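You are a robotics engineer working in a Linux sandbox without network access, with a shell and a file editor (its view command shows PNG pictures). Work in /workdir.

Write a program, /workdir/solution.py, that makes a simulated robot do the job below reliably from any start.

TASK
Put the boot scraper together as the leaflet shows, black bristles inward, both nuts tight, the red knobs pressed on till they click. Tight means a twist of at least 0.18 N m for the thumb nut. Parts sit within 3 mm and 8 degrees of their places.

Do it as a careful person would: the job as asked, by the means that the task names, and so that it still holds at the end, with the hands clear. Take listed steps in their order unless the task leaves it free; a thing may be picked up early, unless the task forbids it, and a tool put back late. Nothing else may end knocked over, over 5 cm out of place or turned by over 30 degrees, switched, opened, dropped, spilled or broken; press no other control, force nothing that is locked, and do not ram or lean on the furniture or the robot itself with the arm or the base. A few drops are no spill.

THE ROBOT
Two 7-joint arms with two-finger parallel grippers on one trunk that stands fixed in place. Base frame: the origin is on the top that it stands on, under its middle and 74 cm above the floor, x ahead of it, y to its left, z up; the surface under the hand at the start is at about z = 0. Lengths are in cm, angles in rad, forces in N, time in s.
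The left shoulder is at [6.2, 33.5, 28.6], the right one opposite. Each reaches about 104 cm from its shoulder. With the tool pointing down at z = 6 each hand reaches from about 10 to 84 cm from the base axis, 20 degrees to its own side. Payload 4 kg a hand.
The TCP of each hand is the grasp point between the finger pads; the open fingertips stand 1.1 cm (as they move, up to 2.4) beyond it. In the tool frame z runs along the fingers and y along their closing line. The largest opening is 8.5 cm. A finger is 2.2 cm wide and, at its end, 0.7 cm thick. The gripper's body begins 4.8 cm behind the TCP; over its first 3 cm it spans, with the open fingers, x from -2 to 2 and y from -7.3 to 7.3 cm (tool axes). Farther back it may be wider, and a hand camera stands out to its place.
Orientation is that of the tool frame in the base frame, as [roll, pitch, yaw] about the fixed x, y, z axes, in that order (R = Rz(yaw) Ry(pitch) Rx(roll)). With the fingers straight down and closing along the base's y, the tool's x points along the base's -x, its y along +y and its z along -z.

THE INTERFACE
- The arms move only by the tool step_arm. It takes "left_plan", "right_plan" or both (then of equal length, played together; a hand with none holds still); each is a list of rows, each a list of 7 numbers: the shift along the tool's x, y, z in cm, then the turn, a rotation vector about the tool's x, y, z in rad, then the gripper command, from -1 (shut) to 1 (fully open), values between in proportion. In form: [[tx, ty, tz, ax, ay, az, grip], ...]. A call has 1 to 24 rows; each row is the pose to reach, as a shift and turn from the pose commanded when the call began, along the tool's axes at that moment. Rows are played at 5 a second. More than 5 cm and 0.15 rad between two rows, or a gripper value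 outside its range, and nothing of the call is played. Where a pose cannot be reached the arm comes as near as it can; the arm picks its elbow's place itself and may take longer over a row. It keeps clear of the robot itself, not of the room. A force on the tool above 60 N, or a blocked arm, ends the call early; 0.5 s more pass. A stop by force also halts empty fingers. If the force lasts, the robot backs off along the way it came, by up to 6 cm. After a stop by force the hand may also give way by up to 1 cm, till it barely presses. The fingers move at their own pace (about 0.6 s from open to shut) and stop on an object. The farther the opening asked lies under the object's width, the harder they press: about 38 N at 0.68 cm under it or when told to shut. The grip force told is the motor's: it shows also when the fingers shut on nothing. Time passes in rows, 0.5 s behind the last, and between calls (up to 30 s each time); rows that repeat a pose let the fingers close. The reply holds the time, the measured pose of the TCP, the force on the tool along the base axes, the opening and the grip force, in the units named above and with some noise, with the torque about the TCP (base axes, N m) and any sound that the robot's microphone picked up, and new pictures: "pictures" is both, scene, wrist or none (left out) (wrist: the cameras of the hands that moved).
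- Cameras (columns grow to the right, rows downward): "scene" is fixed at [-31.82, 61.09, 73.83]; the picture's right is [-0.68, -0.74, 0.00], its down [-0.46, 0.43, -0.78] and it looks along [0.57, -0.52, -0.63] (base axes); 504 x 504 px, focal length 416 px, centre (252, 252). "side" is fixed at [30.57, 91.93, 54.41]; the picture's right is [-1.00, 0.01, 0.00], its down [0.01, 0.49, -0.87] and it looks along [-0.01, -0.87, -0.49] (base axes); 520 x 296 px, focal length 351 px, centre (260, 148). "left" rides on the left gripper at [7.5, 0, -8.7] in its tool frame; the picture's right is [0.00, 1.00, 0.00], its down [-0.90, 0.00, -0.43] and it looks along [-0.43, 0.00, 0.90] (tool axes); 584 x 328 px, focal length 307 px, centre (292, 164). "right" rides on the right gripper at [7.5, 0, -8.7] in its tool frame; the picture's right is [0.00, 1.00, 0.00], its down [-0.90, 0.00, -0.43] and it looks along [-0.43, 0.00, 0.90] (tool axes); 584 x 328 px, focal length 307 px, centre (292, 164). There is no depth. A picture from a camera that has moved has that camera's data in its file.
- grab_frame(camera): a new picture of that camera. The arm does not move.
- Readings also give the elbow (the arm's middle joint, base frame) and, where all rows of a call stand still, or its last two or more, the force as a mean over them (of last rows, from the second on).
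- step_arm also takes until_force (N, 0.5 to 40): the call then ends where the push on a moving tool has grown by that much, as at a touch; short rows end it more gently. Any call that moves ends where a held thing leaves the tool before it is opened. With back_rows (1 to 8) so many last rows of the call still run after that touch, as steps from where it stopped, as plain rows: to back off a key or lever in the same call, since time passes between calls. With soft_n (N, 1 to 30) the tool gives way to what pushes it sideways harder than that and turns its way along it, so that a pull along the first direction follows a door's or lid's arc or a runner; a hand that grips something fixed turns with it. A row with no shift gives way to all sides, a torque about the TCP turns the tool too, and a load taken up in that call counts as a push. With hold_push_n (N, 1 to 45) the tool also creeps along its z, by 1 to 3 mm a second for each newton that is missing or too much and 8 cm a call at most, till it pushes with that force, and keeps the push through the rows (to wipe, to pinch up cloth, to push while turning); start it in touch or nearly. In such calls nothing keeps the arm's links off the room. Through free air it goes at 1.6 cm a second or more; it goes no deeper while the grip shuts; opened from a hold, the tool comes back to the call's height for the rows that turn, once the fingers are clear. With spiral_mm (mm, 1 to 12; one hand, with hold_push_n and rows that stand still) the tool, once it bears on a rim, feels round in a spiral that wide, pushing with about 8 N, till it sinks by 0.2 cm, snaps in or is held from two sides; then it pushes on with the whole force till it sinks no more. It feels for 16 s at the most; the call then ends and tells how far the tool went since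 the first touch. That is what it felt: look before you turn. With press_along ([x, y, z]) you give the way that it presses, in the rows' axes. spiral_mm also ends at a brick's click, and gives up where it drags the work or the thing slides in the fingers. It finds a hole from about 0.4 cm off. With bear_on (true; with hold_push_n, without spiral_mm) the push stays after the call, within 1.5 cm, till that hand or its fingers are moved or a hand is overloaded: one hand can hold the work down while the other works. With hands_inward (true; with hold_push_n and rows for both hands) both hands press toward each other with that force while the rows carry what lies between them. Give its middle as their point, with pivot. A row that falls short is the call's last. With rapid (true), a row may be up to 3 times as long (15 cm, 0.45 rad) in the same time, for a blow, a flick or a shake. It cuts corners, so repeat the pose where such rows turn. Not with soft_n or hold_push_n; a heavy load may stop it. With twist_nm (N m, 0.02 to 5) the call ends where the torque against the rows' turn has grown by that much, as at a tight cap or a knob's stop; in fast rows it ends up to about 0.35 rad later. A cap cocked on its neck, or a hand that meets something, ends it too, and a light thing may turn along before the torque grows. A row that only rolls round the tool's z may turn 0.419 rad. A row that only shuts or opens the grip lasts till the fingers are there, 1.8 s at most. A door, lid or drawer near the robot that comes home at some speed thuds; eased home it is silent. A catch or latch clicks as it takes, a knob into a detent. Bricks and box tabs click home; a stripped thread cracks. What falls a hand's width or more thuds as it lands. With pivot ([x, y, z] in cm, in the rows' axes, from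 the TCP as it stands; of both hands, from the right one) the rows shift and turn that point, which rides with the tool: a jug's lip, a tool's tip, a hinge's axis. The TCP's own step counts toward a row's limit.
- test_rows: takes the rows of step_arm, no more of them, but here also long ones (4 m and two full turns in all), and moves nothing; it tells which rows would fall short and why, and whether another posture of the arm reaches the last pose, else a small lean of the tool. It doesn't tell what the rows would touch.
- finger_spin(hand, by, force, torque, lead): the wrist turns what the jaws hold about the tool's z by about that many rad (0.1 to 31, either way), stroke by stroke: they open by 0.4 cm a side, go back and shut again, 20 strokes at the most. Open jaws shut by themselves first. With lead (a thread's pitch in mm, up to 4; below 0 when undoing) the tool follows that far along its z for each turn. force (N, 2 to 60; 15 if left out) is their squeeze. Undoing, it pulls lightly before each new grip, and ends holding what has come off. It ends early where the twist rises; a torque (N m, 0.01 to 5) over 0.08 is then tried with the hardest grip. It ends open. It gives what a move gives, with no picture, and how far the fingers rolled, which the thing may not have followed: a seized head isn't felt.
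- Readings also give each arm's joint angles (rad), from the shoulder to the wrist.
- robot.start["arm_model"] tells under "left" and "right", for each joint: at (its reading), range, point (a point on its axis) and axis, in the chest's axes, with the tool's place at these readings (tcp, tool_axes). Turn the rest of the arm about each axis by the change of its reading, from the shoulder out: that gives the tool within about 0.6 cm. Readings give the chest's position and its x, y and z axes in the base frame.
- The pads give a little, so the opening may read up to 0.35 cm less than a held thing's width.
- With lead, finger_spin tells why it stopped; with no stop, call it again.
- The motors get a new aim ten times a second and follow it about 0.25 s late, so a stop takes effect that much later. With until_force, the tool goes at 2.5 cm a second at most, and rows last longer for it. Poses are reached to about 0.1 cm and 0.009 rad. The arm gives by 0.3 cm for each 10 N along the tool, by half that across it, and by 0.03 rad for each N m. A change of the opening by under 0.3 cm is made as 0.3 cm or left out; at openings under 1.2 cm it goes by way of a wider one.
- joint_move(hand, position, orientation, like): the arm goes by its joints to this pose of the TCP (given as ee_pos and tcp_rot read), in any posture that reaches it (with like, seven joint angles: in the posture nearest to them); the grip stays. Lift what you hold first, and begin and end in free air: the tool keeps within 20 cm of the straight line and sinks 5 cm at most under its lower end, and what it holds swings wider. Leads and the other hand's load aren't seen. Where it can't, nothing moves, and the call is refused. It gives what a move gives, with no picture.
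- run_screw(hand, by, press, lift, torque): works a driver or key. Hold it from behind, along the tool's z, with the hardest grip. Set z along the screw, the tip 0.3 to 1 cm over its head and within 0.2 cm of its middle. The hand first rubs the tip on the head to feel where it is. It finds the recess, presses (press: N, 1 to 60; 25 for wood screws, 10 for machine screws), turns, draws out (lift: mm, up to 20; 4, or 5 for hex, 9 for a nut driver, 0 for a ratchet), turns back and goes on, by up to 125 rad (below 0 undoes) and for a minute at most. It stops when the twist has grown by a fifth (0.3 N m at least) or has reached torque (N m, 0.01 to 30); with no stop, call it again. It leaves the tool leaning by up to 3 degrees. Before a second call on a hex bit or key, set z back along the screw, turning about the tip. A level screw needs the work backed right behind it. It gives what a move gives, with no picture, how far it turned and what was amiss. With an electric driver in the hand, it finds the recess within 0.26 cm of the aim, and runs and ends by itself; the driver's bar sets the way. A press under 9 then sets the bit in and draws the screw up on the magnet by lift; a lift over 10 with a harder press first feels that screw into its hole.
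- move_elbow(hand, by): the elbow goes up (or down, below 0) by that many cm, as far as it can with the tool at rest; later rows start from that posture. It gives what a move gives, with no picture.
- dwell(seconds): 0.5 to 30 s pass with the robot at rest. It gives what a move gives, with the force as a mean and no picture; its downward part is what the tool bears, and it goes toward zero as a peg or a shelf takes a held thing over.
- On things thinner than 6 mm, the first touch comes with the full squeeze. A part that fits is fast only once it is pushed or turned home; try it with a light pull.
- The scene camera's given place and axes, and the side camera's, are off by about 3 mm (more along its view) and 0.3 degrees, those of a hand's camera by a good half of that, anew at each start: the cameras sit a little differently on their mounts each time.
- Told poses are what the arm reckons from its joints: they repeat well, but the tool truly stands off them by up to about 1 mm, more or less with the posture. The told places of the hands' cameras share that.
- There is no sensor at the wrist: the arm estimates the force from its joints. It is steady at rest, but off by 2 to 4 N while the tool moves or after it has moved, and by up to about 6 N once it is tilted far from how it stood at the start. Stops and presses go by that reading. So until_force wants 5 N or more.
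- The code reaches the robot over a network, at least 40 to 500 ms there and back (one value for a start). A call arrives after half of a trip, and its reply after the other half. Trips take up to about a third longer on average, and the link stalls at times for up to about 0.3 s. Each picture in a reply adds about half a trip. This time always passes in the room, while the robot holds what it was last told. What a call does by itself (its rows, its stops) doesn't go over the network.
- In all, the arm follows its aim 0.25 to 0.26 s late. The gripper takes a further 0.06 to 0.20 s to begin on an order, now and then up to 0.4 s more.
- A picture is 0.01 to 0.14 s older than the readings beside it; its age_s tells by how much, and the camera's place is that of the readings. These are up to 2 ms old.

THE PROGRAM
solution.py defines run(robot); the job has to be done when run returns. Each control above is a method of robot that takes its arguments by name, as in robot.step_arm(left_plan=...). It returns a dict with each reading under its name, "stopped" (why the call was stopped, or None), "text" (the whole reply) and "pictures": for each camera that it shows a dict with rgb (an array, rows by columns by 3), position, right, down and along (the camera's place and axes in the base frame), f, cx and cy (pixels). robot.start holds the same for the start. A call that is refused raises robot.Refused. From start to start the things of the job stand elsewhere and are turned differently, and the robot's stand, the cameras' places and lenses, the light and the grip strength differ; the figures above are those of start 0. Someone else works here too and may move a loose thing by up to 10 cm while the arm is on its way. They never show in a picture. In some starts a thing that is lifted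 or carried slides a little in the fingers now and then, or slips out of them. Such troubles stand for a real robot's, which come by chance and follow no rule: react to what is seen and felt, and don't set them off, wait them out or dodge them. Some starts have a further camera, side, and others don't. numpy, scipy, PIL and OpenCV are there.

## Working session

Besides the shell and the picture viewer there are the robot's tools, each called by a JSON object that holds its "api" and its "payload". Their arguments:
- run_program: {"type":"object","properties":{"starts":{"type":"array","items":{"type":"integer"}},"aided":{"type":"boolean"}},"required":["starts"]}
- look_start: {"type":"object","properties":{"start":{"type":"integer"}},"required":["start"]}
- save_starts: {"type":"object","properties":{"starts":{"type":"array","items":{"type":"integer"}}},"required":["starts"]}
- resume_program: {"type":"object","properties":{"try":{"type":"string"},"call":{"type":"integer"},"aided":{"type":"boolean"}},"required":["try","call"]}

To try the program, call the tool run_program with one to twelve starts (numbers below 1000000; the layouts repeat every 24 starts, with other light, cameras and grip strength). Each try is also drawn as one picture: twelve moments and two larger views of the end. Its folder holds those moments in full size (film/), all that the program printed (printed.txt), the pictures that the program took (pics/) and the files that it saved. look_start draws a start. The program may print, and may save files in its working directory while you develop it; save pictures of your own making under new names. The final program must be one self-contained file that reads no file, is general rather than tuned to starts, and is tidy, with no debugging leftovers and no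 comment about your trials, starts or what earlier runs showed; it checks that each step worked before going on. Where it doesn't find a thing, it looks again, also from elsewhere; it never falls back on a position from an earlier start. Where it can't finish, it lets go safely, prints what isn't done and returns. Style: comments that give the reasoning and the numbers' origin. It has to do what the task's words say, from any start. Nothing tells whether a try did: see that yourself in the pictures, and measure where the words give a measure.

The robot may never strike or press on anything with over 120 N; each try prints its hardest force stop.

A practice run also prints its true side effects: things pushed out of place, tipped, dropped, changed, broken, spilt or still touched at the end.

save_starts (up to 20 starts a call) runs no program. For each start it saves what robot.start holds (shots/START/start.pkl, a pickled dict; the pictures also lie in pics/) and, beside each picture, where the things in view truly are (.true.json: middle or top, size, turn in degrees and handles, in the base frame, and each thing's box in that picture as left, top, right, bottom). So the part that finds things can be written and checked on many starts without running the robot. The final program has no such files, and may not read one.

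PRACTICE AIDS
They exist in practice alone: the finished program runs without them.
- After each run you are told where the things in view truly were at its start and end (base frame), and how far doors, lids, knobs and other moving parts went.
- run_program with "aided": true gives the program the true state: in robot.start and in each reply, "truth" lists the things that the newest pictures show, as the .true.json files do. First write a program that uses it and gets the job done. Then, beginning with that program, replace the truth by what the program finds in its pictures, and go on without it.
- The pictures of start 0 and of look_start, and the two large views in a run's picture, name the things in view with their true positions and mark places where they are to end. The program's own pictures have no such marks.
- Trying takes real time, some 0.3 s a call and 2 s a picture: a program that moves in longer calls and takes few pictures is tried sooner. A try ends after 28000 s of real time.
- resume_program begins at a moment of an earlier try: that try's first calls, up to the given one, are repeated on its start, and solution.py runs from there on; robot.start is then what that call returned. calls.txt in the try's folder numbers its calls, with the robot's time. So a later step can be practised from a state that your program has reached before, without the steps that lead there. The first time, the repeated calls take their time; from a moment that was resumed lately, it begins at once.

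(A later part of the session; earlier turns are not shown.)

```bash
cd /workdir; cat dev/src/70_scene.py
```

```text
# ------------------------------------------------------------------ scene

DEBUG = None
NEAR_BOARD, ALL_ROUND = ((-26, 23), (-51, 44)), ((-36, 30), (-60, 56))  # x and y spans to search
BASE_OUTLINE, BOARD_OUTLINE = Outline(BASE, 0.6), Outline(BASE + BOARD[:1], 1.5)


def upright_belief(pose, sideways, height):
    """The prior for the scraper's base, which stands flat on the table."""
    return belief(pose, (sideways, sideways, height), (0.003, 0.003, sideways / 15))


def find_base(views):
    """The scraper's frame from these views, or None."""
    sights = [Sight(view) for view in views]
    grid = np.moveaxis(np.mgrid[0:100, -80:80, PLATE_TOP:PLATE_TOP + 0.5], 0, -1)[:, :, 0]
    green = 0
    for sight in sights:
        pixels, depth = sight.view.project(grid)
        odds = np.minimum(sight.view.odds(GREEN, OTHER, pixels), sight.view.odds(GREEN, ROBOT, pixels))
        green += np.clip(odds, -1, 1) * sight.unhidden(pixels, depth)
    # The plate is a green rectangle with a 4 cm border that isn't green.
    cells, results = np.moveaxis(np.mgrid[-23:24, -23:24], 0, -1), []
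    for heading in circle(72)[:36]:
        out = (np.abs(cells @ turn(Z, heading)[:2, :2]) - (PLATE_X, PLATE_Y)).max(-1)
        merit = mean_over(green, np.select([out < 0, out < 4], [1.0, -0.5]))
        x, y, _ = grid.reshape(-1, 3)[merit.argmax()]
        results.append((merit.max(), shift(x, y, 0) @ turn(Z, heading)))
    base = max(results, key=lambda result: result[0])[1]
    base = BOARD_OUTLINE.fit(base, sights, (3, 2, 1.5, 1, 0.7), upright_belief(base, 4, 0.05))
    odds = np.concatenate([sight.odds(GREEN, sight.cover(BASE[:1].at(base))[0]) for sight in sights])
    if len(odds) < 300 or odds.mean() < 0:
        return None

    def leaflet_shows(pose):
        """The base looks the same both ways round. The leaflet is bright and full of
        print, and neither it nor the wall can be where the robot is."""
        if STATION.at(pose).clearance((MAST + COLUMNS).poses[:, :3, 3]) < 2:
            return -np.inf
        face, total = pose @ LEAFLET.poses[0], 0
        for sight in sights:
            grey = sight.view.tone.mean(-1)
            detail = cv2.GaussianBlur(np.abs(grey - cv2.GaussianBlur(grey, (0, 0), 2)), (0, 0), 1)
            paper = (detail > 0.25) & (cv2.dilate(grey, np.ones((5, 5))) > np.percentile(grey, 75))
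            pixels, depth = sight.view.project(apply(face, np.mgrid[-13:14, -19:20, 1.5:2].reshape(3, -1).T))
            shows = sight.unhidden(pixels, depth) & ((sight.view.eye - face[:3, 3]) @ face[:3, 2] > 0)
            total += np.sum((sight.view.read(paper, pixels) - 0.35) * shows)
        return total

    return levelled(max(base, base @ HALF_Z, key=leaflet_shows))


class Part:
    def __init__(self, kind, pose):
        self.kind, self.pose = kind, pose
        self.seat = None      # once the part is on one
        self.is_home = False  # a nut once it is tight, a knob once it has clicked
        self.is_lost = False  # once it has slipped from the fingers

    @property
    def shape(self):
        return self.kind.shape.at(self.pose)

    @property
    def middle(self):
        return self.kind.middle(self.pose)


class Scene:
    """Where everything is, and the looking that keeps this true."""

    def __init__(self, body):
        self.body, self.parts = body, []
        self.failures = []  # the arm's side and the tool's pose of each way that has gone wrong
        for arm in body.arms:
            arm.mount = camera_mount(body.robot.start['pictures'][arm.side])
        self.base = self.first_sight_of_base()
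        for arm in body.arms:
            arm.rest = self.rest_posture(arm)

    def first_sight_of_base(self):
        """From the fixed cameras; if the arms hide it, they rise and the hands' cameras help."""
        pictures = dict(self.body.robot.start['pictures'])
        for _ in range(3):
            around = MAST + COLUMNS + union(arm.shape() for arm in self.body.arms) + box(TABLE, 70, 60, (-4, 0))
            base = find_base([View(picture, around) for picture in pictures.values()])
            if base is not None:
                return base
            for arm in self.body.arms:
                arm.slide(shift(-5, 0, 10) @ arm.tool)
            pictures = {name: self.body.robot.grab_frame(camera=name)['pictures'][name] for name in pictures}
        raise Setback("the scraper's base wasn't found")

    def rest_posture(self, arm):
        """The hand hangs 40 cm over the table, as far to its own side as the wall allows."""
        for bearing in np.arange(60, -61, -10) * DEG * np.sign(SHOULDERS[arm.side][1]):
            tool = shift(*SHOULDERS[arm.side][:2], 40) @ turn(Z, bearing) @ shift(32, 0, 0) @ turn(X, np.pi)
            options, costs = postures(arm.side, tool[None])
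            posture = options[0, costs[0].argmin()]
            if arm.clearance(posture[None], self.fixtures()) >= 3:
                return posture
        return arm.posture

    def fixtures(self):
        return (TABLE_TOP + BOARD + STATION).at(self.base) + MAST + COLUMNS

    def things(self, but=None):
        return BASE.at(self.base) + union(part.shape for part in self.parts if part is not but and not part.is_lost)

    def supports(self, but=None):
        return (TABLE_TOP + BOARD).at(self.base) + self.things(but)

    def obstacles(self, arm, but=None):
        """All that this arm must keep clear of, with the other arm at rest."""
        return self.fixtures() + self.things(but) + arm.other.shape(arm.other.rest)

    def loose(self, *kinds):
        return [part for part in self.parts if part.kind in kinds and part.seat is None]

    def part_on(self, seat):
        return next((part for part in self.parts if part.seat is seat), None)

    def is_on_plate(self, part):
        return np.all(np.abs(apply(inverse(self.base), part.middle)[:2]) < (PLATE_X, PLATE_Y))

    def neighbours(self, part):
        """The loose parts that are near enough to keep fingers from this one."""
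        cloud = apply(part.pose, part.kind.points)
        return [other for other in self.loose(*KINDS)
                if other is not part and other.shape.clearance(cloud, enough=5) < 4]

    def failures_near(self, part):
        return sum(length(tool[:3, 3] - part.middle) < part.kind.outline.radius + 3 for _, tool in self.failures)

    def missing(self, kind):
        return kind.count - sum(part.kind is kind for part in self.parts)

    def park(self, arm):
        if not arm.is_resting:
            arm.travel(arm.rest, self.fixtures() + self.things() + arm.other.shape())

    def go(self, arm, posture):
        self.park(arm.other)
        arm.travel(posture, self.obstacles(arm, arm.part))

    def view(self, arm):
        """A new picture from this hand."""
        picture = self.body.robot.grab_frame(camera=arm.side)['pictures'][arm.side]
        return View(picture, self.fixtures() + arm.shape() + arm.other.shape(), arm.mount)

    def look_at(self, target, distance, slant, earlier=(), but=None):
        """Takes a picture of a place, from about this slant and away from the earlier eyes."""
        outward = np.array([Z] + [apply(turn(Z, bearing) @ turn(Y, tilt * DEG), Z)
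                                  for tilt in (15, 30, 45) for bearing in circle(12)])
        # The target is put 6 degrees above the picture's middle, well clear of the fingers.
        cameras = np.array([frame(-out, X, target + distance * out) @ turn(Z, circle(12)) for out in outward])
        tools = cameras.reshape(-1, 4, 4) @ turn(X, -6 * DEG) @ inverse(CAMERA)
        around = np.r_[[target], target + 1.5 * apply(turn(Z, circle(6)), X)]
        blockers = self.fixtures() + self.things(but)
        hidden = [np.mean(blockers.cast(eye, around - eye)[0] < 0.9) for eye in target + distance * outward]
        wish = 4 * np.abs(angle_between(outward, Z) - slant) + 15 * np.array(hidden)
        for view in earlier:
            wish += 12 * np.maximum(0.75 - angle_between(outward, view.eye - target), 0)
        wish = np.repeat(wish, 12) + 6 * np.maximum(angle_between(tools[:, :3, 2], -Z) - 0.5, 0)
        choices = []
        for arm in self.body.arms:
            options, costs = postures(arm.side, tools)
            costs = costs + effort(arm.posture, options) + wish[:, None] + arm.reluctance(target)
            choices += [(c.min(), arm, q[c.argmin()]) for q, c in zip(options, costs) if np.isfinite(c.min())]
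        obstacles = {arm: self.obstacles(arm) for arm in self.body.arms}
        clear = ((arm, posture) for _, arm, posture in sorted(choices, key=lambda choice: choice[0])
                 if arm.clearance(posture[None], obstacles[arm]) >= 2.5)
        for arm, posture in itertools.islice(clear, 6):
            try:
                self.go(arm, posture)
                return self.view(arm)
            except NoWay:
                continue
        raise NoWay('no place to look from')

    def sights(self, views, place, but=None):
        """The views that show a place, with all that is known in them but one part."""
        others = self.things(but)
        return [Sight(view, others) for view in views if view.faces(place)]

    def base_in(self, views, but=None):
        """The scraper's frame as these views show it. From close by, this makes up for the arm's
        own error in that posture, which is up to a millimetre."""
        others = self.things(but)[len(BASE):] + (but.shape if but else Shape())
        prior = belief(self.base, (0.12, 0.12, 0.05), (0.002, 0.002, 0.004))
        return BASE_OUTLINE.fit(self.base, [Sight(view, others) for view in views], (0.4, 0.25, 0.15), prior)

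    def survey(self):
        """Finds all loose parts anew: along the board first, then round it till none is missing."""
        rounds = [[(-4, y, 0.1) for y in (36, 18, 0, -20, -40)],
                  [(-20, -44, 0.4), (8, -30, 0.5), (-20, -20, 0.4)],
                  [(-20, 10, 0.4), (8, 24, 0.5), (-18, 36, 0.4)],
                  [(0, 0, 0.6), (-8, -30, 0.7), (-8, 28, 0.7)]]
        views = []
        for places in rounds:
            for x, y, slant in places:
                with contextlib.suppress(NoWay):
                    views.append(self.look_at(apply(self.base, (x, y, 2)), 42, slant))
            self.parts = [part for part in self.parts if part.seat is not None]
            others = self.things()[len(BASE):]
            self.base = levelled(BASE_OUTLINE.fit(self.base, [Sight(view, others) for view in views],
                                                  (1.2, 0.8, 0.5, 0.3, 0.2), upright_belief(self.base, 2, 0.05)))
            self.find_parts(views, NEAR_BOARD if places is rounds[0] else ALL_ROUND)
            if not any(self.missing(kind) for kind in KINDS):
                return

    def search(self, kind, views, area, ruled_out, but=None):
        """The pose and lead of the likeliest part of a kind in an area, given as x and y
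        spans in the scraper's frame, or None. Seeds that came to nothing are noted."""
        heights, xs, ys = np.mgrid[1:9:1.5, slice(*area[0], GRID_STEP), slice(*area[1], GRID_STEP)]
        grid, others = apply(self.base, np.stack([xs, ys, heights], -1)), self.things(but)
        sights = [Sight(view, others) for view in views]
        for seed in itertools.islice(kind.seeds(sights, self.base, grid), 10):
            showing = [sight for sight in sights if sight.view.faces(seed[:3, 3])]
            if showing and not any(np.allclose(seed, other) for other in ruled_out):
                pose, lead = kind.identify(seed, showing, self.supports(but))
                is_apart = (self.fixtures() + others).clearance(apply(pose, kind.points)) > -0.9
                if is_apart and kind.shows(pose, showing):
                    return pose, lead
                ruled_out.append(seed)
        return None

    def find_parts(self, views, area):
        """Adds the missing parts that these views show."""
        for kind in KINDS:
            ruled_out = []
            while self.missing(kind) and (found := self.search(kind, views, area, ruled_out)):
                self.parts.append(Part(kind, found[0]))

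    def refresh(self, views, but=None):
        """Fits the loose parts again in these views, and tells whether all are still there."""
        for part in self.parts:
            sights = self.sights(views, part.middle, part) if part.seat is None and part is not but else []
            if any(part.kind.is_gone(part.pose, sight) for sight in sights):
                return False
            if sights:
                prior = belief(part.pose, (0.2, 0.2, 0.03), (0.01, 0.01, 0.04))
                pose = part.kind.outline.fit(part.pose, sights, (0.4, 0.25), prior)
                if part.kind.shows(pose, sights):
                    part.pose = pose
        return True

    def examine(self, part):
        """Looks at a part closely, from two or more sides, till it is clear how it lies."""
        kind, views, found = part.kind, [], None
        x, y, _ = apply(inverse(self.base), part.middle)
        reach = kind.outline.radius + 4
        while len(views) < 5 and not (found and found[1] > 15):
            views.append(self.look_at(part.middle, 21 if kind.is_round else 25, 0.5, views, part))
            if len(views) > 1:
                found = self.search(kind, views, ((x - reach, x + reach), (y - reach, y + reach)), [], part)
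                part.pose = found[0] if found else part.pose
                if any(kind.is_gone(part.pose, sight) for sight in self.sights(views, part.middle, part)):
                    raise Setback("a %s isn't where it was" % kind.name)
        if not found or not self.refresh(views, part):
            raise Setback('something has been moved')

    def look_in_hand(self, arm):
        """Takes a picture and finds the held part between the fingers, where it may have slid."""
        part, kind, view = arm.part, arm.part.kind, self.view(arm)
        sight, axes, pads = Sight(view, self.things(part)), arm.tool[:3, :3], apply(arm.tool, 1.5 * Z)
        expected = arm.tool @ inverse(arm.first_hold)
        steady = kind.outline.fit(expected, [sight], (0.3, 0.2, 0.15),
                                  belief(expected, (0.08, 0.03, 0.05), (0.01, 0.015, 0.01), axes))
        slid = []
        for x, z, pitch in itertools.product((-0.7, 0, 0.7), (0, 0.7), (-0.25, 0, 0.25)):
            pose = twisted(expected, np.r_[axes @ (x, 0, z), axes[:, 1] * pitch], pads)
            slid.append(kind.outline.fit(pose, [sight], (0.7, 0.45, 0.3, 0.2, 0.15),
                                         belief(pose, (1, 0.05, 1), (0.02, 0.3, 0.03), axes)))
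        # One picture says little about depth, so a slide has to explain it clearly better.
        best = max(slid, key=lambda pose: kind.evidence(pose, sight))
        has_slid = kind.evidence(best, sight) > 1.1 * kind.evidence(steady, sight) + 15
        if DEBUG: DEBUG(kind, [sight], steady, best, axes)
        part.pose = kind.nearest_twin(best if has_slid else steady, expected)
        arm.hold = inverse(part.pose) @ arm.tool
        if has_slid:
            arm.first_hold = arm.hold
        return view

    def confirm(self, part, seat, height, views):
        """Whether a part sits so high over its seat, seen from two sides, or from more in doubt."""
        kind, nominal = part.kind, raised(seat.pose, height)
        part.pose = kind.nearest_twin(self.base @ nominal, part.pose)
        while len(views) < 4:
            views = views + [self.look_at(part.middle, 22, 0.7, views, part)]
            sights = self.sights(views, part.middle, part)
            if len(sights) > 1:
                expected = kind.nearest_twin(self.base_in(views, part) @ nominal, part.pose)
                seen = kind.refit(expected, sights)[1]
                if DEBUG: log('   confirm', twist_between(expected, kind.nearest_twin(seen, expected), kind.middle(expected)) * [1, 1, 1, 57, 57, 57], kind.shows(seen, sights), len(sights))
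                if kind.is_at(seen, expected) and kind.shows(seen, sights):
                    return True
        return False

    def adopt(self, part):
        """Takes note of a loose part that lies on a free seat as it should; tells whether it does."""
        for seat in SEATS:
            if seat.kind is part.kind and not self.part_on(seat) and any(
                    part.kind.is_at(part.pose, raised(self.base @ seat.pose, height)) for height in (0, seat.proud)):
                part.seat = seat
        return part.seat is not None
```

```bash
cd /workdir; cat dev/src/80_planning.py
```

```text
# --------------------------------------------------------------- planning

class Grasp:
    """A way to hold a part: the tool's pose in the part's frame, and the width between the pads."""

    def __init__(self, closing, approach, tips, width, cost=0.0):
        self.pose = frame(approach, np.cross(closing, approach), tips) @ shift(0, 0, -fingertip(width))
        self.width, self.cost = width, cost

    def squared(self, kind, hold):
        """A hold as it is once the pads have centred the part and squared it up. Only the
        part's place and pitch between them stay as they were."""
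        planned = inverse(self.pose)
        twist = twist_between(planned, kind.nearest_twin(inverse(hold), planned), kind.middle(planned))
        return inverse(twisted(planned, twist * [1, 0, 1, 0, 1, 0], kind.middle(planned)))


def fan(closing, approach, tips, width, cost):
    """Grasps pitched about the closing line, whose pads' corners all reach equally deep."""
    return [Grasp(closing, apply(turn(closing, pitch), approach), tips - approach * PAD_HALF * abs(np.sin(pitch)),
                  width, cost + 4 * pitch ** 2) for pitch in np.array([0, 20, -20, 35, -35, 50, -50]) * DEG]


def grasps_round(heights, width):
    """Grasps across a round part from all sides, with the tips a little past its middle."""
    return [Grasp(Y, approach, height * Z + depth * approach, width, 4 * (0.45 - depth) + 2 * (height - heights[0]))
            for approach in apply(turn(Y, circle(24)), Z) for height in heights for depth in (0.45, 0.25)]


# Long parts are best held off their middle, so that the camera sees most of them. A brush is held
# across its wood; one that lies on a flank can only be held across wood and bristles. A bar is held
# by the edges of a tab, which leaves its holes in view.
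GRASPS = {
    SOLE: [grasp for x, cost in ((-3.0, 0), (-1.5, 1.5), (3.0, 3), (-4.8, 3), (4.8, 5))
           for grasp in fan(Y, -Z, (x, 0, 0.65), 3.16, cost) + fan(Y, -Z, (x, 0, 1.05), 3.16, cost + 1.5)
           + fan(Y, Z, (x, 0, 1.6), 3.16, cost)
           + [g for s in SIGNS for depth in (1.5, 1.0)
              for g in fan(Z, s * Y, (x, s * (depth - 1.58), 2.18), 4.36, cost + 3 - 2 * depth)]],
    BAR: [grasp for s, t in itertools.product(SIGNS, SIGNS)
          for grasp in fan(t * X, -Z, (s * 4.91, 1.03, 0.7), 4.18, 2 + 2 * t)
          + fan(t * X, unit(Z + Y), (s * 4.91, 1.8, 1.6), 4.18, 1)
          + fan(t * Z, Y, (s * 1.2, 0.5, 0.145), 0.29, 3)],
    SIDE: [grasp for x, cost in ((2.5, 0), (-2.5, 0.7), (4.0, 2), (-4.0, 2.5))
           for grasp in [g for s in SIGNS for g in fan(s * Y, -Z, (s * x, 1.275, -0.3), 5.15, cost)]
           + fan(Z, Y, (x, 0.3, 0), 3.36, cost + 1) + fan(Z, -Y, (x, 0.1, 0), 3.36, cost + 1)],
    NUT: grasps_round([1.09], 2.6),
    KNOB: grasps_round([0.9, 1.3], 2.56),
}
# How a part may be put down: the axis that it tips about; its ways of lying, as an angle about that
# axis and the number of regrasps still needed from there; and how far off it may be let go and still
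# drop into them. That is some 15 degrees less than the angle at which its weight passes its edge.
RESTS = {
    SOLE: (X, ((0, 0), (90, 1), (-90, 1)), (0, 15, 25, 30, 35, 40)),
    BAR: (X, ((0, 0),), (0, 15, 30, 40)),
    SIDE: (X, ((0, 0), (180, 0), (90, 1)), (0, 15, 25, 30, 35)),
    NUT: (Y, ((0, 0), (90, 1), (-90, 1)), (0, 15)),
    KNOB: (Y, ((0, 0), (90, 1), (-90, 1)), (0, 15, 30)),
}


class Seat:
    """A part's place, in the scraper's frame. The part meets its guide `entry` above it, and stays
    `proud` of it until it is screwed or pressed home."""

    def __init__(self, kind, pose, entry, proud=0.0):
        self.kind, self.pose, self.entry, self.proud = kind, pose, entry, proud


# In the leaflet's order. Each bar's tabs and each side brush's bristles point inward.
SEATS = ([Seat(SOLE, shift(0, y, PLATE_TOP), LEDGE_TOP - PLATE_TOP) for y in (0, -SOLE_PITCH, SOLE_PITCH)]
         + [Seat(BAR, shift(s * STUD_X, 0, LEDGE_TOP) @ turn(Z, s * np.pi / 2), STUD_TOP - LEDGE_TOP) for s in SIGNS]
         + [Seat(NUT, shift(s * STUD_X, 0, 3.7), STUD_TOP - 3.7, 0.6) for s in SIGNS]
         + [Seat(SIDE, shift(0, s * POST_Y, z + 1.7) @ turn(Z, (1 + s) * np.pi / 2), TIP_TOP - z)
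            for z in (PEDESTAL_TOP, PEDESTAL_TOP + 3.4) for s in SIGNS]
         + [Seat(KNOB, shift(0, s * POST_Y, POST_TOP), TIP_TOP - POST_TOP, 0.12) for s in SIGNS])
HOVER, STANDOFF = 2.2, 7.0  # a held part waits so high over its guide, an empty hand so far before a part


def slant(tools):
    return angle_between(tools[..., :3, 2], -Z)


def crowding(gap):
    """The cost of working with so little room; positions are good to about a millimetre."""
    return np.inf if gap < 0.12 else 16 * max(0.6 - gap, 0) ** 2


def cheapest(candidates, complete, patience=150):
    """The least total cost and its result. Each candidate comes with the cost known
    beforehand; `complete` gives the rest, which takes longer, and the result."""
    best, best_result = np.inf, None
    for count, (cost, *candidate) in enumerate(sorted(candidates, key=lambda entry: entry[0])):
        if cost >= best or (count >= patience and best_result is not None):
            break
        more, result = complete(*candidate)
        if cost + more < best:
            best, best_result = cost + more, result
    return best, best_result


class Way:
    """Straight moves of the tool: it starts from `posture`, works at `tool` with the
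    fingers `opening` apart when they are open, and leaves along `track`."""

    def __init__(self, arm, posture, track, opening):
        self.arm, self.posture, self.opening = arm, posture, opening
        self.start, self.tool, *self.exit = track


class Planner:
    """Finds the grasps and ways for one part, in the scene as it is now."""

    def __init__(self, scene, part):
        self.scene, self.part, self.kind = scene, part, part.kind
        self.obstacles = {arm: scene.obstacles(arm, part) + SELF_GUARD for arm in scene.body.arms}
        self.spins = turn(Z, circle(24)) if self.kind.is_round else self.kind.twins

    def room(self, obstacles, tool, hold, width, back):
        """The gap round the gripper, shut on the part and as it comes or leaves open
        along `back`, and the opening that makes this gap widest."""
        points, radii = gripper_balls(round(width, 1))
        shut = obstacles.clearance(apply(tool, points), radii, 1.0)
        if shut < 0.12:
            return shut, width
        obstacles = obstacles + self.kind.shape.at(tool @ inverse(hold))
        tools = np.array([shift(*back * part) for part in (0, 0.12, 0.3, 0.6, 1)]) @ tool
        best = -np.inf, width
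        for opening in width + np.array([1.4, 0.9, 0.6]):
            if best[0] < (opening - width) / 2:
                points, radii = gripper_balls(round(opening, 1))
                best = max(best, (obstacles.clearance(apply(tools, points), radii, 1.0), opening))
        return min(shut, best[0]), best[1]

    def reaches(self, arm, tracks):
        """For each track of tool poses that the arm can follow: the least cost, the track's
        number, and its postures, the best family first."""
        options, costs = postures(arm.side, tracks.reshape(-1, 4, 4))
        options = options.reshape(tracks.shape[:2] + options.shape[1:])
        costs = (costs.reshape(options.shape[:3]).max(1) + 0.3 * effort(arm.posture, options[:, 0])
                 + 4 * np.abs(np.diff(options, axis=1)).max((1, 3)) ** 2)
        return [(cost.min(), k, options[k][:, cost.argsort()[:np.isfinite(cost).sum()]])
                for k, cost in enumerate(costs) if np.isfinite(cost.min())]

    def free_posture(self, arm, track, families):
        """The posture from which the links stay clear along a track that hasn't failed before, or None."""
        if any(side == arm.side and np.allclose(track[1], tool, atol=0.45) for side, tool in self.scene.failures):
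            return None
        return next((path[0] for path in np.swapaxes(families, 0, 1)[:8]
                     if arm.link_clearance(path, self.obstacles[arm], SWAY) >= ROOM), None)

    def way(self, arm, track, families, hold, width, back):
        """The cost for lack of room, and the Way along a track if there is one."""
        gap, opening = self.room(self.obstacles[arm], track[1], hold, width, back)
        posture = self.free_posture(arm, track, families) if np.isfinite(crowding(gap)) else None
        return (np.inf, None) if posture is None else (crowding(gap), Way(arm, posture, track, opening))

    def to_seat(self, arm, hold, width, seat, spins=None):
        """The cost and the Way of bringing the part straight down onto a seat."""
        tools = self.scene.base @ seat.pose @ (self.spins if spins is None else spins) @ hold
        tools, rise = tools[slant(tools) < 25 * DEG], seat.entry + HOVER
        if not len(tools):
            return np.inf, None
        tracks = np.stack([raised(tools, rise), tools], 1)
        return cheapest([(cost + 14 * slant(tools[k]) ** 2, k, families)
                         for cost, k, families in self.reaches(arm, tracks)],
                        lambda k, families: self.way(arm, tracks[k], families, hold, width, rise * Z), 4)

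    def releases(self, hold, width):
        """How the part could be let go over a bare board: cost, pose then, and pose once it has settled."""
        axis, rests, leans = RESTS[self.kind]
        found, floor = [], box(PLANK, 60, 60, (-9, 0))
        for (angle, regrasps), lean in itertools.product(rests, {s * lean for s in SIGNS for lean in leans}):
            poses = turn(axis, np.array([angle + lean, angle]) * DEG) @ shift(*-self.kind.outline.middle)
            pose, settled = (raised(pose, -apply(pose, self.kind.points)[:, 2].min()) for pose in poses)
            tool = pose @ hold
            if slant(tool) < 68 * DEG:
                gap = self.room(floor, tool, hold, width, -4 * tool[:3, 2])[0]
                found.append((20 * regrasps + 12 * (lean * DEG) ** 2 + 4 * slant(tool) ** 2 + crowding(gap),
                              pose, settled))
        return sorted((entry for entry in found if np.isfinite(entry[0])), key=lambda entry: entry[0])

    def spots(self):
        """Places and headings on the board or the table where the part would lie free, with their costs."""
        base, found = self.scene.base, []
        others = self.scene.things(self.part) + (BOARD[1:] + STATION).at(base) + MAST + COLUMNS
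        half, breadth = self.kind.outline.radius - 1.5, np.ptp(self.kind.points[:, 1]) / 2
        for x, y, heading in itertools.product(np.arange(-27, 28, 3), np.arange(-42, 43, 3), circle(12)):
            spot = shift(x, y, 0) @ turn(Z, heading)
            spine = apply(spot, np.outer(spaced(-half, half, 2), X))
            past_edge = np.max(np.abs(spine[:, :2]) - (BOARD_X, BOARD_Y), 1)
            if past_edge.max() < -breadth - 1 or past_edge.min() > breadth + 2.5:
                level = BOARD_TOP if past_edge.max() < 0 else 0
                gap = others.clearance(apply(base, spine + (level + 0.5) * Z), breadth, 7)
                if gap > 2.3:
                    found.append((0.15 * (7 - gap) ** 2 + 0.03 * np.hypot(x, y) + (0 if level else 1.5),
                                  base @ raised(spot, level)))
        return sorted(found, key=lambda entry: entry[0])[:300]

    def to_board(self, arm, hold, width):
        """The cost of putting the part down on the board, with the Way and the pose it will settle in."""
        def place(pose, settled):
            tools = np.array([spot for _, spot in self.spots]) @ pose @ hold
            tracks = np.stack([raised(tools, 4), tools, tools @ shift(0, 0, -5)], 1)

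            def check(k, families):
                cost, way = self.way(arm, tracks[k], families, hold, width, -5 * tools[k, :3, 2])
                return cost, (way, self.spots[k][1] @ settled)

            return cheapest([(cost + self.spots[k][0], k, families)
                             for cost, k, families in self.reaches(arm, tracks)], check, 12)

        return cheapest(self.releases(hold, width), place, 1) if self.spots else (np.inf, None)

    def pick(self, seat=None):
        """The best grasp and the Way to it, for going on to a seat or else to the board; or None."""
        pose = self.part.pose
        if self.kind.is_round:  # with its y level, a round part on its side can be taken from above
            pose = frame(pose[:3, 2], Z, pose[:3, 3])
        # The part first rises off any peg or post, then leaves the way that the hand came.
        cloud = apply(pose, self.kind.points)
        guides = (BASE + BOARD).at(self.scene.base).near(cloud, 0.1).bounds()[1][:, 2]
        rise = max([1.0, *(guides - cloud[:, 2].min() + 0.6)])
        candidates = []
        for grasp in GRASPS[self.kind]:
            tools = pose @ self.spins @ grasp.pose
            tools = tools[(slant(tools) < 56 * DEG) & (np.abs(tools[:, 2, 1]) < 0.4)]
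            if seat:
                onward = 0 if slant(grasp.pose) < 25 * DEG or slant(grasp.pose @ HALF_Y) < 25 * DEG else np.inf
            else:
                onward = len(tools) and min([np.inf] + [r[0] for r in self.releases(grasp.pose, grasp.width)])
            if len(tools) and np.isfinite(onward):
                backed = tools @ shift(0, 0, -STANDOFF)
                tracks = np.stack([backed, tools, raised(tools, rise), raised(backed, rise)], 1)
                candidates += [(cost + grasp.cost + onward + 4 * slant(tools[k]) ** 2 + arm.reluctance(pose[:3, 3]),
                                arm, grasp, onward, tracks[k], families)
                               for arm in self.scene.body.arms for cost, k, families in self.reaches(arm, tracks)]

        @functools.lru_cache(None)
        def going_on(arm, grasp):
            if seat:
                return self.to_seat(arm, grasp.pose, grasp.width, seat)[0]
            return self.to_board(arm, grasp.pose, grasp.width)[0]

        def complete(arm, grasp, onward, track, families):
            cost, way = self.way(arm, track, families, grasp.pose, grasp.width, -STANDOFF * track[1, :3, 2])
            return (cost + going_on(arm, grasp) - onward, (grasp, way)) if way else (np.inf, None)

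        return cheapest(candidates, complete, 60)[1]

    def shove(self):
        """The Way to push the part into the open with shut fingers, and its pose then; or None."""
        pose, middle = self.part.pose, self.part.middle
        cloud = apply(pose, self.kind.points)
        floor = cloud[:, 2].min()
        others = (self.scene.fixtures() + self.scene.things(self.part)).near(cloud, 12)
        body = cloud[cloud[:, 2] > floor + 0.4]
        walls = others[others.bounds()[1][:, 2] > floor + 0.4]

        def gaps(push):
            return walls.distances(body + push).min(0, initial=3)

        candidates, hold = [], Grasp(Y, -Z, (0, 0, 0), 0).pose
        for heading in levelled(pose) @ turn(Z, circle(12 if self.kind.is_round else 4)):
            along = heading[:3, 0]
            behind = np.max((middle - cloud) @ along)
            push = along * max(3.5, 0.9 * behind)
            x, y, _ = apply(inverse(self.scene.base), middle + push)
            is_free = min(gaps(push * part).min() for part in (0.25, 0.5, 0.75, 1)) > min(0, gaps(0).min()) - 0.3
            gain = gaps(push).mean() - gaps(0).mean()
            if is_free and gain > 0.03 and all(low < v < high for v, (low, high) in zip((x, y), NEAR_BOARD)):
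                # The fingers push 0.5 cm over the floor, from 0.8 cm behind the part. The hand
                # is upright, or leans back or aside.
                tips = frame(Z, along, (*(middle - along * (behind + PAD_HALF + 0.8))[:2], floor + 0.5))
                leans = [np.eye(4)] + [raised(turn(axis, angle), PAD_HALF * np.sin(angle))
                                       for axis in (-Y, X, -X) for angle in (20 * DEG, 35 * DEG)]
                tools = (tips @ np.array(leans)[:, None] @ turn(Z, circle(4)) @ hold).reshape(-1, 4, 4)
                ends = shift(*push + 0.8 * along) @ tools
                tracks = np.stack([tools @ shift(0, 0, -STANDOFF), tools, ends, raised(shift(*-along / 2) @ ends, 6)], 1)
                candidates += [(cost - 20 * gain + arm.reluctance(middle) + 8 * slant(tools[k]), arm, tracks[k], families, push)
                               for arm in self.scene.body.arms for cost, k, families in self.reaches(arm, tracks)]

        def complete(arm, track, families, push):
            points, radii = gripper_balls(0)
            obstacles = self.obstacles[arm]
            gap = min((obstacles + self.part.shape).clearance(apply(along_line(*track[:2], 5), points), radii),
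                      obstacles.clearance(apply(along_line(*track[1:3], 8), points), radii))
            posture = self.free_posture(arm, track, families)
            if posture is None:
                return np.inf, None
            return crowding(gap), (Way(arm, posture, track, 0), shift(*push) @ pose)

        return cheapest(candidates, complete)[1]
```

```bash
cd /workdir; cat dev/src/90_job.py; ls runs | tail -20
```

```text
# ---------------------------------------------------------------- the job

TOUCH = 8.0      # the force reading drifts by up to 6 N, so less would stop the arm in free air
TWIST = 0.3      # N m; the 0.18 that is asked, and 0.12 for the wrist's friction in the reading
STROKE = 0.6     # the fingers clear the bar's tabs within this angle of its length, either way
NUT_WIDTH = 2.6  # across the flats of its twelve-sided head
KNOB_TOP = 2.09


class Job:
    """The moves that make up the work, and their order."""

    def __init__(self, scene):
        self.scene, self.body = scene, scene.body

    @contextlib.contextmanager
    def following(self, way):
        """Goes to the start of a way. One that comes to grief isn't planned again."""
        try:
            self.scene.go(way.arm, way.posture)
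            if not way.arm.can_slide(way.tool, *way.exit):
                raise NoWay("the %s arm can't reach there" % way.arm.side)
            yield way.arm
        except Setback:
            self.scene.failures.append((way.arm.side, way.tool))
            raise

    # ---- taking and holding

    def last_look(self, arm, part):
        """Checks from above a part that all is still in place, and returns the small
        motion that takes the part from where it was thought to be to where it shows."""
        kind, before, view = part.kind, part.pose, self.scene.view(arm)
        sights = self.scene.sights([view], part.middle, part)
        if sights and self.scene.refresh([view], part):
            prior = belief(before, (0.12, 0.12, 0.05), (0.02, 0.02, 0.03))
            part.pose = kind.outline.fit(before, sights, (0.4, 0.25, 0.15), prior)
            if kind.shows(part.pose, sights):
                return shift(*part.middle - kind.middle(before)) if kind.is_round else part.pose @ inverse(before)
        raise Setback('something has been moved')

    def take(self, part, grasp, way):
        """Picks a part up."""
        kind = part.kind
        way.arm.open_to(way.opening)
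        with self.following(way) as arm:
            seen = self.last_look(arm, part)
            start, tool, *exit_poses = (seen @ pose for pose in (way.start, way.tool, *way.exit))
            if arm.slide(tool @ shift(0, 0, -2.5), until_force=12) or arm.slide(tool, 0.6, until_force=12):
                arm.slide(start)
                raise Setback('the fingers met something on their way to a ' + kind.name)
            arm.open_to(0)
            if not -0.45 < arm.gap - grasp.width < 0.35 or arm.gap < 0.1:
                arm.open_to(way.opening)
                arm.slide(start)
                raise Setback("the fingers didn't shut on the " + kind.name)
            arm.part, arm.width = part, arm.gap
            arm.hold = arm.first_hold = grasp.squared(kind, inverse(part.pose) @ arm.tool)
            if any(arm.slide(pose, 0.8, until_force=15) for pose in exit_poses):
                arm.slide(tool, 0.8, until_force=TOUCH)
                arm.let_go(way.opening)
                arm.slide(start, 1.0, until_force=20)
                raise Setback('a %s is caught' % kind.name)
        self.scene.look_in_hand(arm)

    def put_down(self, arm):
        """Lays the held part on a free spot, as near to upright as can be."""
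        part = arm.part
        plan = Planner(self.scene, part).to_board(arm, arm.hold, arm.width)[1]
        if plan is None:
            raise NoWay('no room to put a %s down' % part.kind.name)
        way, settled = plan
        with self.following(way):
            if not arm.slide(raised(way.tool, 1.0), 1.0, until_force=TOUCH):
                arm.slide(raised(way.tool, -0.25), 0.2, until_force=5)
            arm.let_go(way.opening)
            part.pose = settled
            arm.slide(arm.tool @ shift(0, 0, -5), 0.6, until_force=20)

    def shove(self, part):
        """Pushes a part into the open; tells whether there was a way to."""
        plan = Planner(self.scene, part).shove()
        if plan is None:
            return False
        way, pose = plan
        way.arm.open_to(0)
        with self.following(way) as arm:
            if not self.scene.refresh([self.scene.view(arm)]):
                raise Setback('something has been moved')
            if arm.slide(way.tool, 0.8, until_force=12):
                arm.slide(way.start)
                raise Setback('the fingers met something beside a ' + part.kind.name)
            pushed, lifted = way.exit
            is_stuck = arm.slide(pushed, 0.5, until_force=12)
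            arm.slide(shift(*(lifted - pushed)[:3, 3]) @ arm.tool, 1.0, until_force=15)
            if is_stuck:
                raise Setback("a %s won't slide" % part.kind.name)
        part.pose = pose
        return True

    # ---- fitting

    def insert(self, way, seat):
        """Lowers the held part onto its seat, and tells whether it went all the way."""
        arm, part = way.arm, way.arm.part
        # Twice, the second time from just over the guide, one picture shows both part and scraper.
        for height in (0.7, 0.3):
            view = self.scene.look_in_hand(arm)
            target = part.kind.nearest_twin(self.scene.base_in([view], part) @ seat.pose, part.pose)
            goal = raised(target @ arm.hold, seat.proud)
            change = twist_between(way.tool, goal, goal[:3, 3])
            if length(change[:3]) > 0.7 or length(change[3:]) > 6 * DEG:
                return False  # it has slid in the fingers, so the room for them must be checked anew
            arm.slide(raised(goal, seat.entry - seat.proud + height), until_force=12)

        def height_left():
            return (arm.tool - goal)[2, 3]

        # The lowest thing that a part could stand on instead is a rib, 0.65 cm over its seat.
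        for _ in range(3):
            down = (-arm.tool[2, :3]).tolist()
            arm.slide(raised(arm.tool, -0.3 - height_left()), 0.35, until_force=TOUCH)
            arm.stay(5, hold_push_n=10, press_along=down)
            if height_left() > 0.4:
                arm.stay(3, hold_push_n=12, press_along=down, spiral_mm=3)
            if height_left() <= 0.4:
                return True
        return False

    def fit(self, arm, seat):
        """Carries the held part to its seat and leaves it there."""
        part, clicks = arm.part, self.body.clicks
        for _ in range(3):
            way = Planner(self.scene, part).to_seat(arm, arm.hold, arm.width, seat)[1]
            if way is None:
                break
            with self.following(way):
                if self.insert(way, seat):
                    arm.let_go(way.opening)
                    arm.slide(raised(arm.tool, 6), 1.0, until_force=20)
                    if not self.scene.confirm(part, seat, seat.proud, [self.scene.view(arm)]):
                        raise Setback("a %s doesn't sit in its place" % part.kind.name)
                    part.seat, part.is_home = seat, part.kind is KNOB and self.body.clicks > clicks
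                    return
                arm.slide(raised(arm.tool, (way.start - arm.tool)[2, 3]), 1.0, until_force=25)
                self.scene.look_in_hand(arm)
        raise Setback("a %s won't go onto its seat" % part.kind.name)

    def way_over(self, part, tips, width, spins=None):
        """The Way down to a seated part, till the fingertips are so high over its seat."""
        hold, planner = Grasp(Y, -Z, tips * Z, width).pose, Planner(self.scene, part)
        way = cheapest([(arm.reluctance(part.middle), arm) for arm in self.body.arms],
                       lambda arm: planner.to_seat(arm, hold, width, part.seat, spins))[1]
        if way is None:
            self.scene.failures.clear()
            raise NoWay('no hand reaches the ' + part.kind.name)
        return way

    def aimed(self, way):
        """The working pose of a way on the scraper, set right by a picture from its start."""
        return self.scene.base_in([self.scene.view(way.arm)]) @ inverse(self.scene.base) @ way.tool

    def tighten(self, part):
        """Screws a nut down till the twist rises, which takes some six turns, and sees that it is down.

        The stud stands too near the middle brush for the fingers to go round, so the
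        hand works in short strokes. The torque reading is coarse: three must agree.
        """
        way, loose, stops = self.way_over(part, 0.75, NUT_WIDTH, turn(Z, circle(2))), NUT_WIDTH + 0.6, []
        way.arm.open_to(way.opening)
        with self.following(way) as arm:
            tool = self.aimed(way)
            is_on = not arm.slide(tool, 0.6, until_force=12)
            while is_on and len(stops) < 50 and sum(stops[-4:]) < 3:
                arm.open_to(loose)
                if len(stops) % 10 == 1:
                    arm.slide(tool)
                arm.roll_to(tool @ turn(Z, -STROKE), 0.4)
                arm.open_to(0)
                is_on = abs(arm.gap - NUT_WIDTH) < 0.4
                # The first stroke presses a little, so that the thread takes.
                options = {'twist_nm': TWIST} if stops else {'hold_push_n': 6}
                stops.append(is_on and bool(arm.roll_to(tool @ turn(Z, STROKE), 0.15, **options)))
            arm.open_to(loose)
            arm.roll_to(tool, 0.4)
            arm.slide(raised(tool, 6), 1.0, until_force=20)
            part.is_home = sum(stops[-4:]) >= 3 and self.scene.confirm(part, part.seat, 0, [self.scene.view(arm)])
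            if not part.is_home:
                raise Setback("a nut doesn't get tight")

    def press(self, part):
        """Presses a knob on with the shut fingertips, harder and harder till it clicks."""
        way, clicks = self.way_over(part, KNOB_TOP + 0.8, 0), self.body.clicks
        way.arm.open_to(0)
        with self.following(way) as arm:
            tool = self.aimed(way)
            arm.slide(raised(tool, -1.2), 0.35, until_force=TOUCH)
            for force in (20, 30, 38, 45):
                if self.body.clicks == clicks:
                    arm.stay(8, hold_push_n=force)
            # A push fit may need all of 45 N, and the reading may be 4 N high. The arm gives
            # 0.3 cm per 10 N, so this adds 9 N and stays under the 60 N at which it stops.
            if self.body.clicks == clicks:
                arm.play([[0, 0, 0.27, 0, 0, 0, -1]] * 5)
            arm.slide(raised(tool, 6))
            part.is_home = self.body.clicks > clicks
            if not part.is_home:
                raise Setback("a knob doesn't click")

    # ---- the order of work

    def move(self, part, seat=None):
        """Takes a part to a seat, or else to a free spot; tells whether it could be grasped for that."""
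        plan = Planner(self.scene, part).pick(seat)
        if plan is None:
            return False
        grasp, way = plan
        self.take(part, grasp, way)
        if seat:
            self.fit(way.arm, seat)
        else:
            self.put_down(way.arm)
        return True

    def bring(self, seat):
        """One move toward filling a seat: a part goes onto it, or is laid down better, or gets room."""
        scene = self.scene
        # Whatever lies loose on the scraper is in the way, so it goes first. Then the easiest part.
        parts = [part for part in scene.loose(*KINDS) if scene.is_on_plate(part)]
        parts += sorted((part for part in scene.loose(seat.kind) if part not in parts),
                        key=lambda part: (scene.failures_near(part), -abs(part.pose[2, 2])))
        for part in parts:
            scene.examine(part)
            if scene.adopt(part) or (part.kind is seat.kind and self.move(part, seat)) or self.move(part):
                return
        for part in parts:
            if self.shove(part):
                return
            for other in scene.neighbours(part):
                scene.examine(other)
                if self.move(other) or self.shove(other):
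                    return
        scene.failures.clear()
        raise Setback('no %s can be %s' % (seat.kind.name, 'grasped' if scene.loose(seat.kind) else 'found'))

    def steps_left(self):
        """What is still to do, in the leaflet's order: its name, its seat and the move toward it."""
        steps = []
        for seat in SEATS:
            part = self.scene.part_on(seat)
            if part is None:
                steps.append(('put on a ' + seat.kind.name, seat, functools.partial(self.bring, seat)))
            elif seat.kind is NUT and not part.is_home:
                steps.append(('tighten a thumb nut', seat, functools.partial(self.tighten, part)))
            elif seat.kind is KNOB and not part.is_home:
                steps.append(('press a red knob home', seat, functools.partial(self.press, part)))
        return steps

    def free_hands(self):
        """Puts down what a hand still holds. With no spot in reach, it is lowered onto what lies beneath."""
        for arm in self.body.arms:
            for _ in range(3):
                with contextlib.suppress(Setback):
                    if arm.part:
                        self.put_down(arm)
            with contextlib.suppress(Slipped):
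                if arm.part:
                    tool = arm.tool
                    arm.slide(raised(tool, -tool[2, 3]), 0.5, until_force=TOUCH)
                    arm.let_go(arm.width + 1)
                    arm.slide(tool, 1.0, until_force=20)

    def take_stock(self, kind):
        """Finds everything anew. Parts of the kind at hand are not yet held down, so they are checked too."""
        for part in [part for part in self.scene.parts if part.seat and part.kind is kind and not part.is_home]:
            heights = (part.seat.proud, part.seat.proud / 2, 0) if kind is NUT else (0,)
            if not any(self.scene.confirm(part, part.seat, height, []) for height in heights):
                part.seat = None
        self.scene.survey()

    def work(self):
        """Works through the steps. It gives up after 25 moves in a row that complete none."""
        is_known, in_vain = False, 0
        while (steps := self.steps_left()) and in_vain < 25:
            _, seat, step = steps[0]
            try:
                if is_known:
                    step()
                else:
                    self.take_stock(seat.kind)
                    is_known = True
            except Setback as setback:
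                print('Setback: %s.' % setback)
                is_known &= isinstance(setback, NoWay) and not any(arm.part for arm in self.body.arms)
                self.free_hands()
            in_vain = in_vain + 1 if self.steps_left()[:1] and self.steps_left()[0][:2] == steps[0][:2] else 0


def run(robot):
    try:
        job = Job(Scene(Body(robot)))
    except Setback as setback:
        print('Nothing is done: %s.' % setback)
        return
    job.work()
    for arm in job.body.arms:
        try:
            job.scene.park(arm)
        except Setback as setback:
            print("The %s arm isn't parked: %s." % (arm.side, setback))
    left = [name for name, _, _ in job.steps_left()]
    print('Not done: %s.' % ', '.join(left) if left else 'The boot scraper is put together.')
012_start18
012_start22
012_start23
012_start5
012_start6
012_start7
013_start3
013_start4
014_start0
014_start14
014_start3
014_start4
015_start0
016_start0
016_start1
016_start22
016_start4
016_start5
016_start6
017_start1
```

```bash
cd /workdir; cat dev/e30.py; ls runs/017_start1; cat runs/017_start1/log.txt | cut -c1-220 | tail -70
```

```text
def run(robot):
    body=Body(robot); arm=body.arms[1]
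    def show(t,r=None):
        r=body.reply; ex=[l for l in r['text'].split('\n') if not l.startswith(('left_','right_','chest','time')) and l.strip()]
        print(t,r['time'],np.round(arm.posture,2).tolist(),r['right_elbow'],np.round(arm.tool[:3,3],2).tolist(),' | '.join(ex)[:100])
    arm.opening=3.2
    show('start'); tool=arm.tool.copy()
    for i in range(3):
        arm.open_to(3.2); show('open')
        arm.roll_to(tool@turn(Z,-0.6),0.4); show('back')
        arm.open_to(0); show('shut')
        arm.roll_to(tool@turn(Z,0.6),0.15,twist_nm=0.3); show('fwd')
        if i==1:
            arm.open_to(3.2); body.call('move_elbow',hand='right',by=10); show('elbow')
    arm.open_to(3.2); body.call('move_elbow',hand='right',by=10); show('elbow')
    body.call('dwell',seconds=3); show('dwell')
    arm.stay(10); show('stay')
calls.txt
film
film.png
printed.txt
solution.pycat: runs/017_start1/log.txt: No such file or directory
```

```bash
cd /workdir; cat runs/017_start1/printed.txt | cut -c1-200 | tail -40; tail -5 runs/017_start1/calls.txt; grep -n "tighten" runs/016_start1/log.txt | head
```

```text
start 681.9 [0.44, 0.72, 0.01, 1.66, -0.0, 0.78, 1.15] [31.39, -21.81, 60.22] [50.84, -12.39, 6.68] right joints allow a turn about the tool's z of: [5.061, -2.793]
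open 683.0 [0.44, 0.72, 0.01, 1.66, -0.0, 0.78, 1.15] [31.39, -21.81, 60.22] [50.84, -12.39, 6.69] right joints allow a turn about the tool's z of: [5.061, -2.793]
back 684.2 [0.15, 0.78, -0.46, 1.64, 0.44, 0.83, 1.38] [35.09, -29.32, 58.8] [50.91, -12.37, 6.72] right joints allow a turn about the tool's z of: [5.585, -2.094]
shut 685.6 [0.15, 0.78, -0.46, 1.64, 0.44, 0.83, 1.38] [35.09, -29.32, 58.8] [50.98, -12.42, 6.7] right joints allow a turn about the tool's z of: [5.585, -2.094]
fwd 687.8 [0.34, 0.73, -0.14, 1.65, 0.13, 0.77, 0.43] [32.49, -24.28, 60.11] [51.02, -12.42, 6.68] right joints allow a turn about the tool's z of: [4.538, -3.316]
open 688.9 [0.34, 0.72, -0.14, 1.66, 0.13, 0.77, 0.43] [32.49, -24.28, 60.11] [50.87, -12.41, 6.67] right joints allow a turn about the tool's z of: [4.538, -3.316]
back 690.3 [-0.11, 0.96, -0.96, 1.63, 0.89, 1.04, 1.04] [39.9, -37.5, 53.02] [50.94, -12.45, 6.7] right joints allow a turn about the tool's z of: [5.585, -2.269]
shut 691.7 [-0.11, 0.96, -0.96, 1.63, 0.89, 1.04, 1.04] [39.89, -37.49, 53.1] [50.98, -12.42, 6.68] right joints allow a turn about the tool's z of: [5.585, -2.269]
fwd 694.1 [0.02, 0.84, -0.69, 1.64, 0.65, 0.9, 0.01] [37.2, -33.11, 56.81] [51.01, -12.41, 6.66] right joints allow a turn about the tool's z of: [4.538, -3.491]
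elbow 696.9 [0.22, 0.75, -0.33, 1.64, 0.31, 0.8, 0.27] [34.02, -27.2, 59.41] [50.87, -12.38, 6.66] right hand out of reach, approached as far as the arm can: row 1
open 697.9 [0.22, 0.75, -0.33, 1.64, 0.31, 0.8, 0.27] [34.1, -27.2, 59.4] [50.88, -12.39, 6.66] right joints allow a turn about the tool's z of: [4.538, -3.316]
back 699.4 [-0.13, 1.0, -1.03, 1.64, 0.96, 1.09, 1.0] [40.61, -38.39, 51.91] [50.94, -12.43, 6.72] right joints allow a turn about the tool's z of: [5.585, -2.269]
shut 700.8 [-0.13, 1.0, -1.03, 1.64, 0.96, 1.08, 1.0] [40.61, -38.48, 52.01] [50.98, -12.41, 6.69] right joints allow a turn about the tool's z of: [5.585, -2.269]
fwd 703.2 [-0.02, 0.87, -0.77, 1.63, 0.72, 0.94, -0.05] [38.0, -34.4, 55.9] [51.06, -12.35, 6.68] right joints allow a turn about the tool's z of: [4.538, -3.491]
elbow 706.1 [0.23, 0.75, -0.31, 1.65, 0.3, 0.8, 0.3] [33.89, -27.01, 59.51] [50.9, -12.43, 6.66] right hand out of reach, approached as far as the arm can: row 1
dwell 709.7 [0.23, 0.75, -0.31, 1.65, 0.3, 0.8, 0.3] [33.89, -27.01, 59.51] [50.9, -12.43, 6.65] 
stay 712.3 [0.23, 0.75, -0.31, 1.65, 0.3, 0.8, 0.3] [33.89, -27.01, 59.51] [50.9, -12.42, 6.65] right joints allow a turn about the tool's z of: [4.538, -3.316]
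401 703.2 s step_arm
402 704.3 s step_arm
403 706.1 s move_elbow
404 709.7 s dwell
405 712.3 s step_arm
543: 675.0 tighten 
546: 679.5     view 119_tighten
580: 733.1    tighten SETBACK a nut doesn't get tight
601: 749.0 tighten 
605: 763.6     view 127_tighten
726: 961.8     view 128_tighten
732: 966.9    tighten ->  cpu 0.8
774:1004.7 tighten 
777:1011.1     view 138_tighten
919:1244.8     view 139_tighten
```

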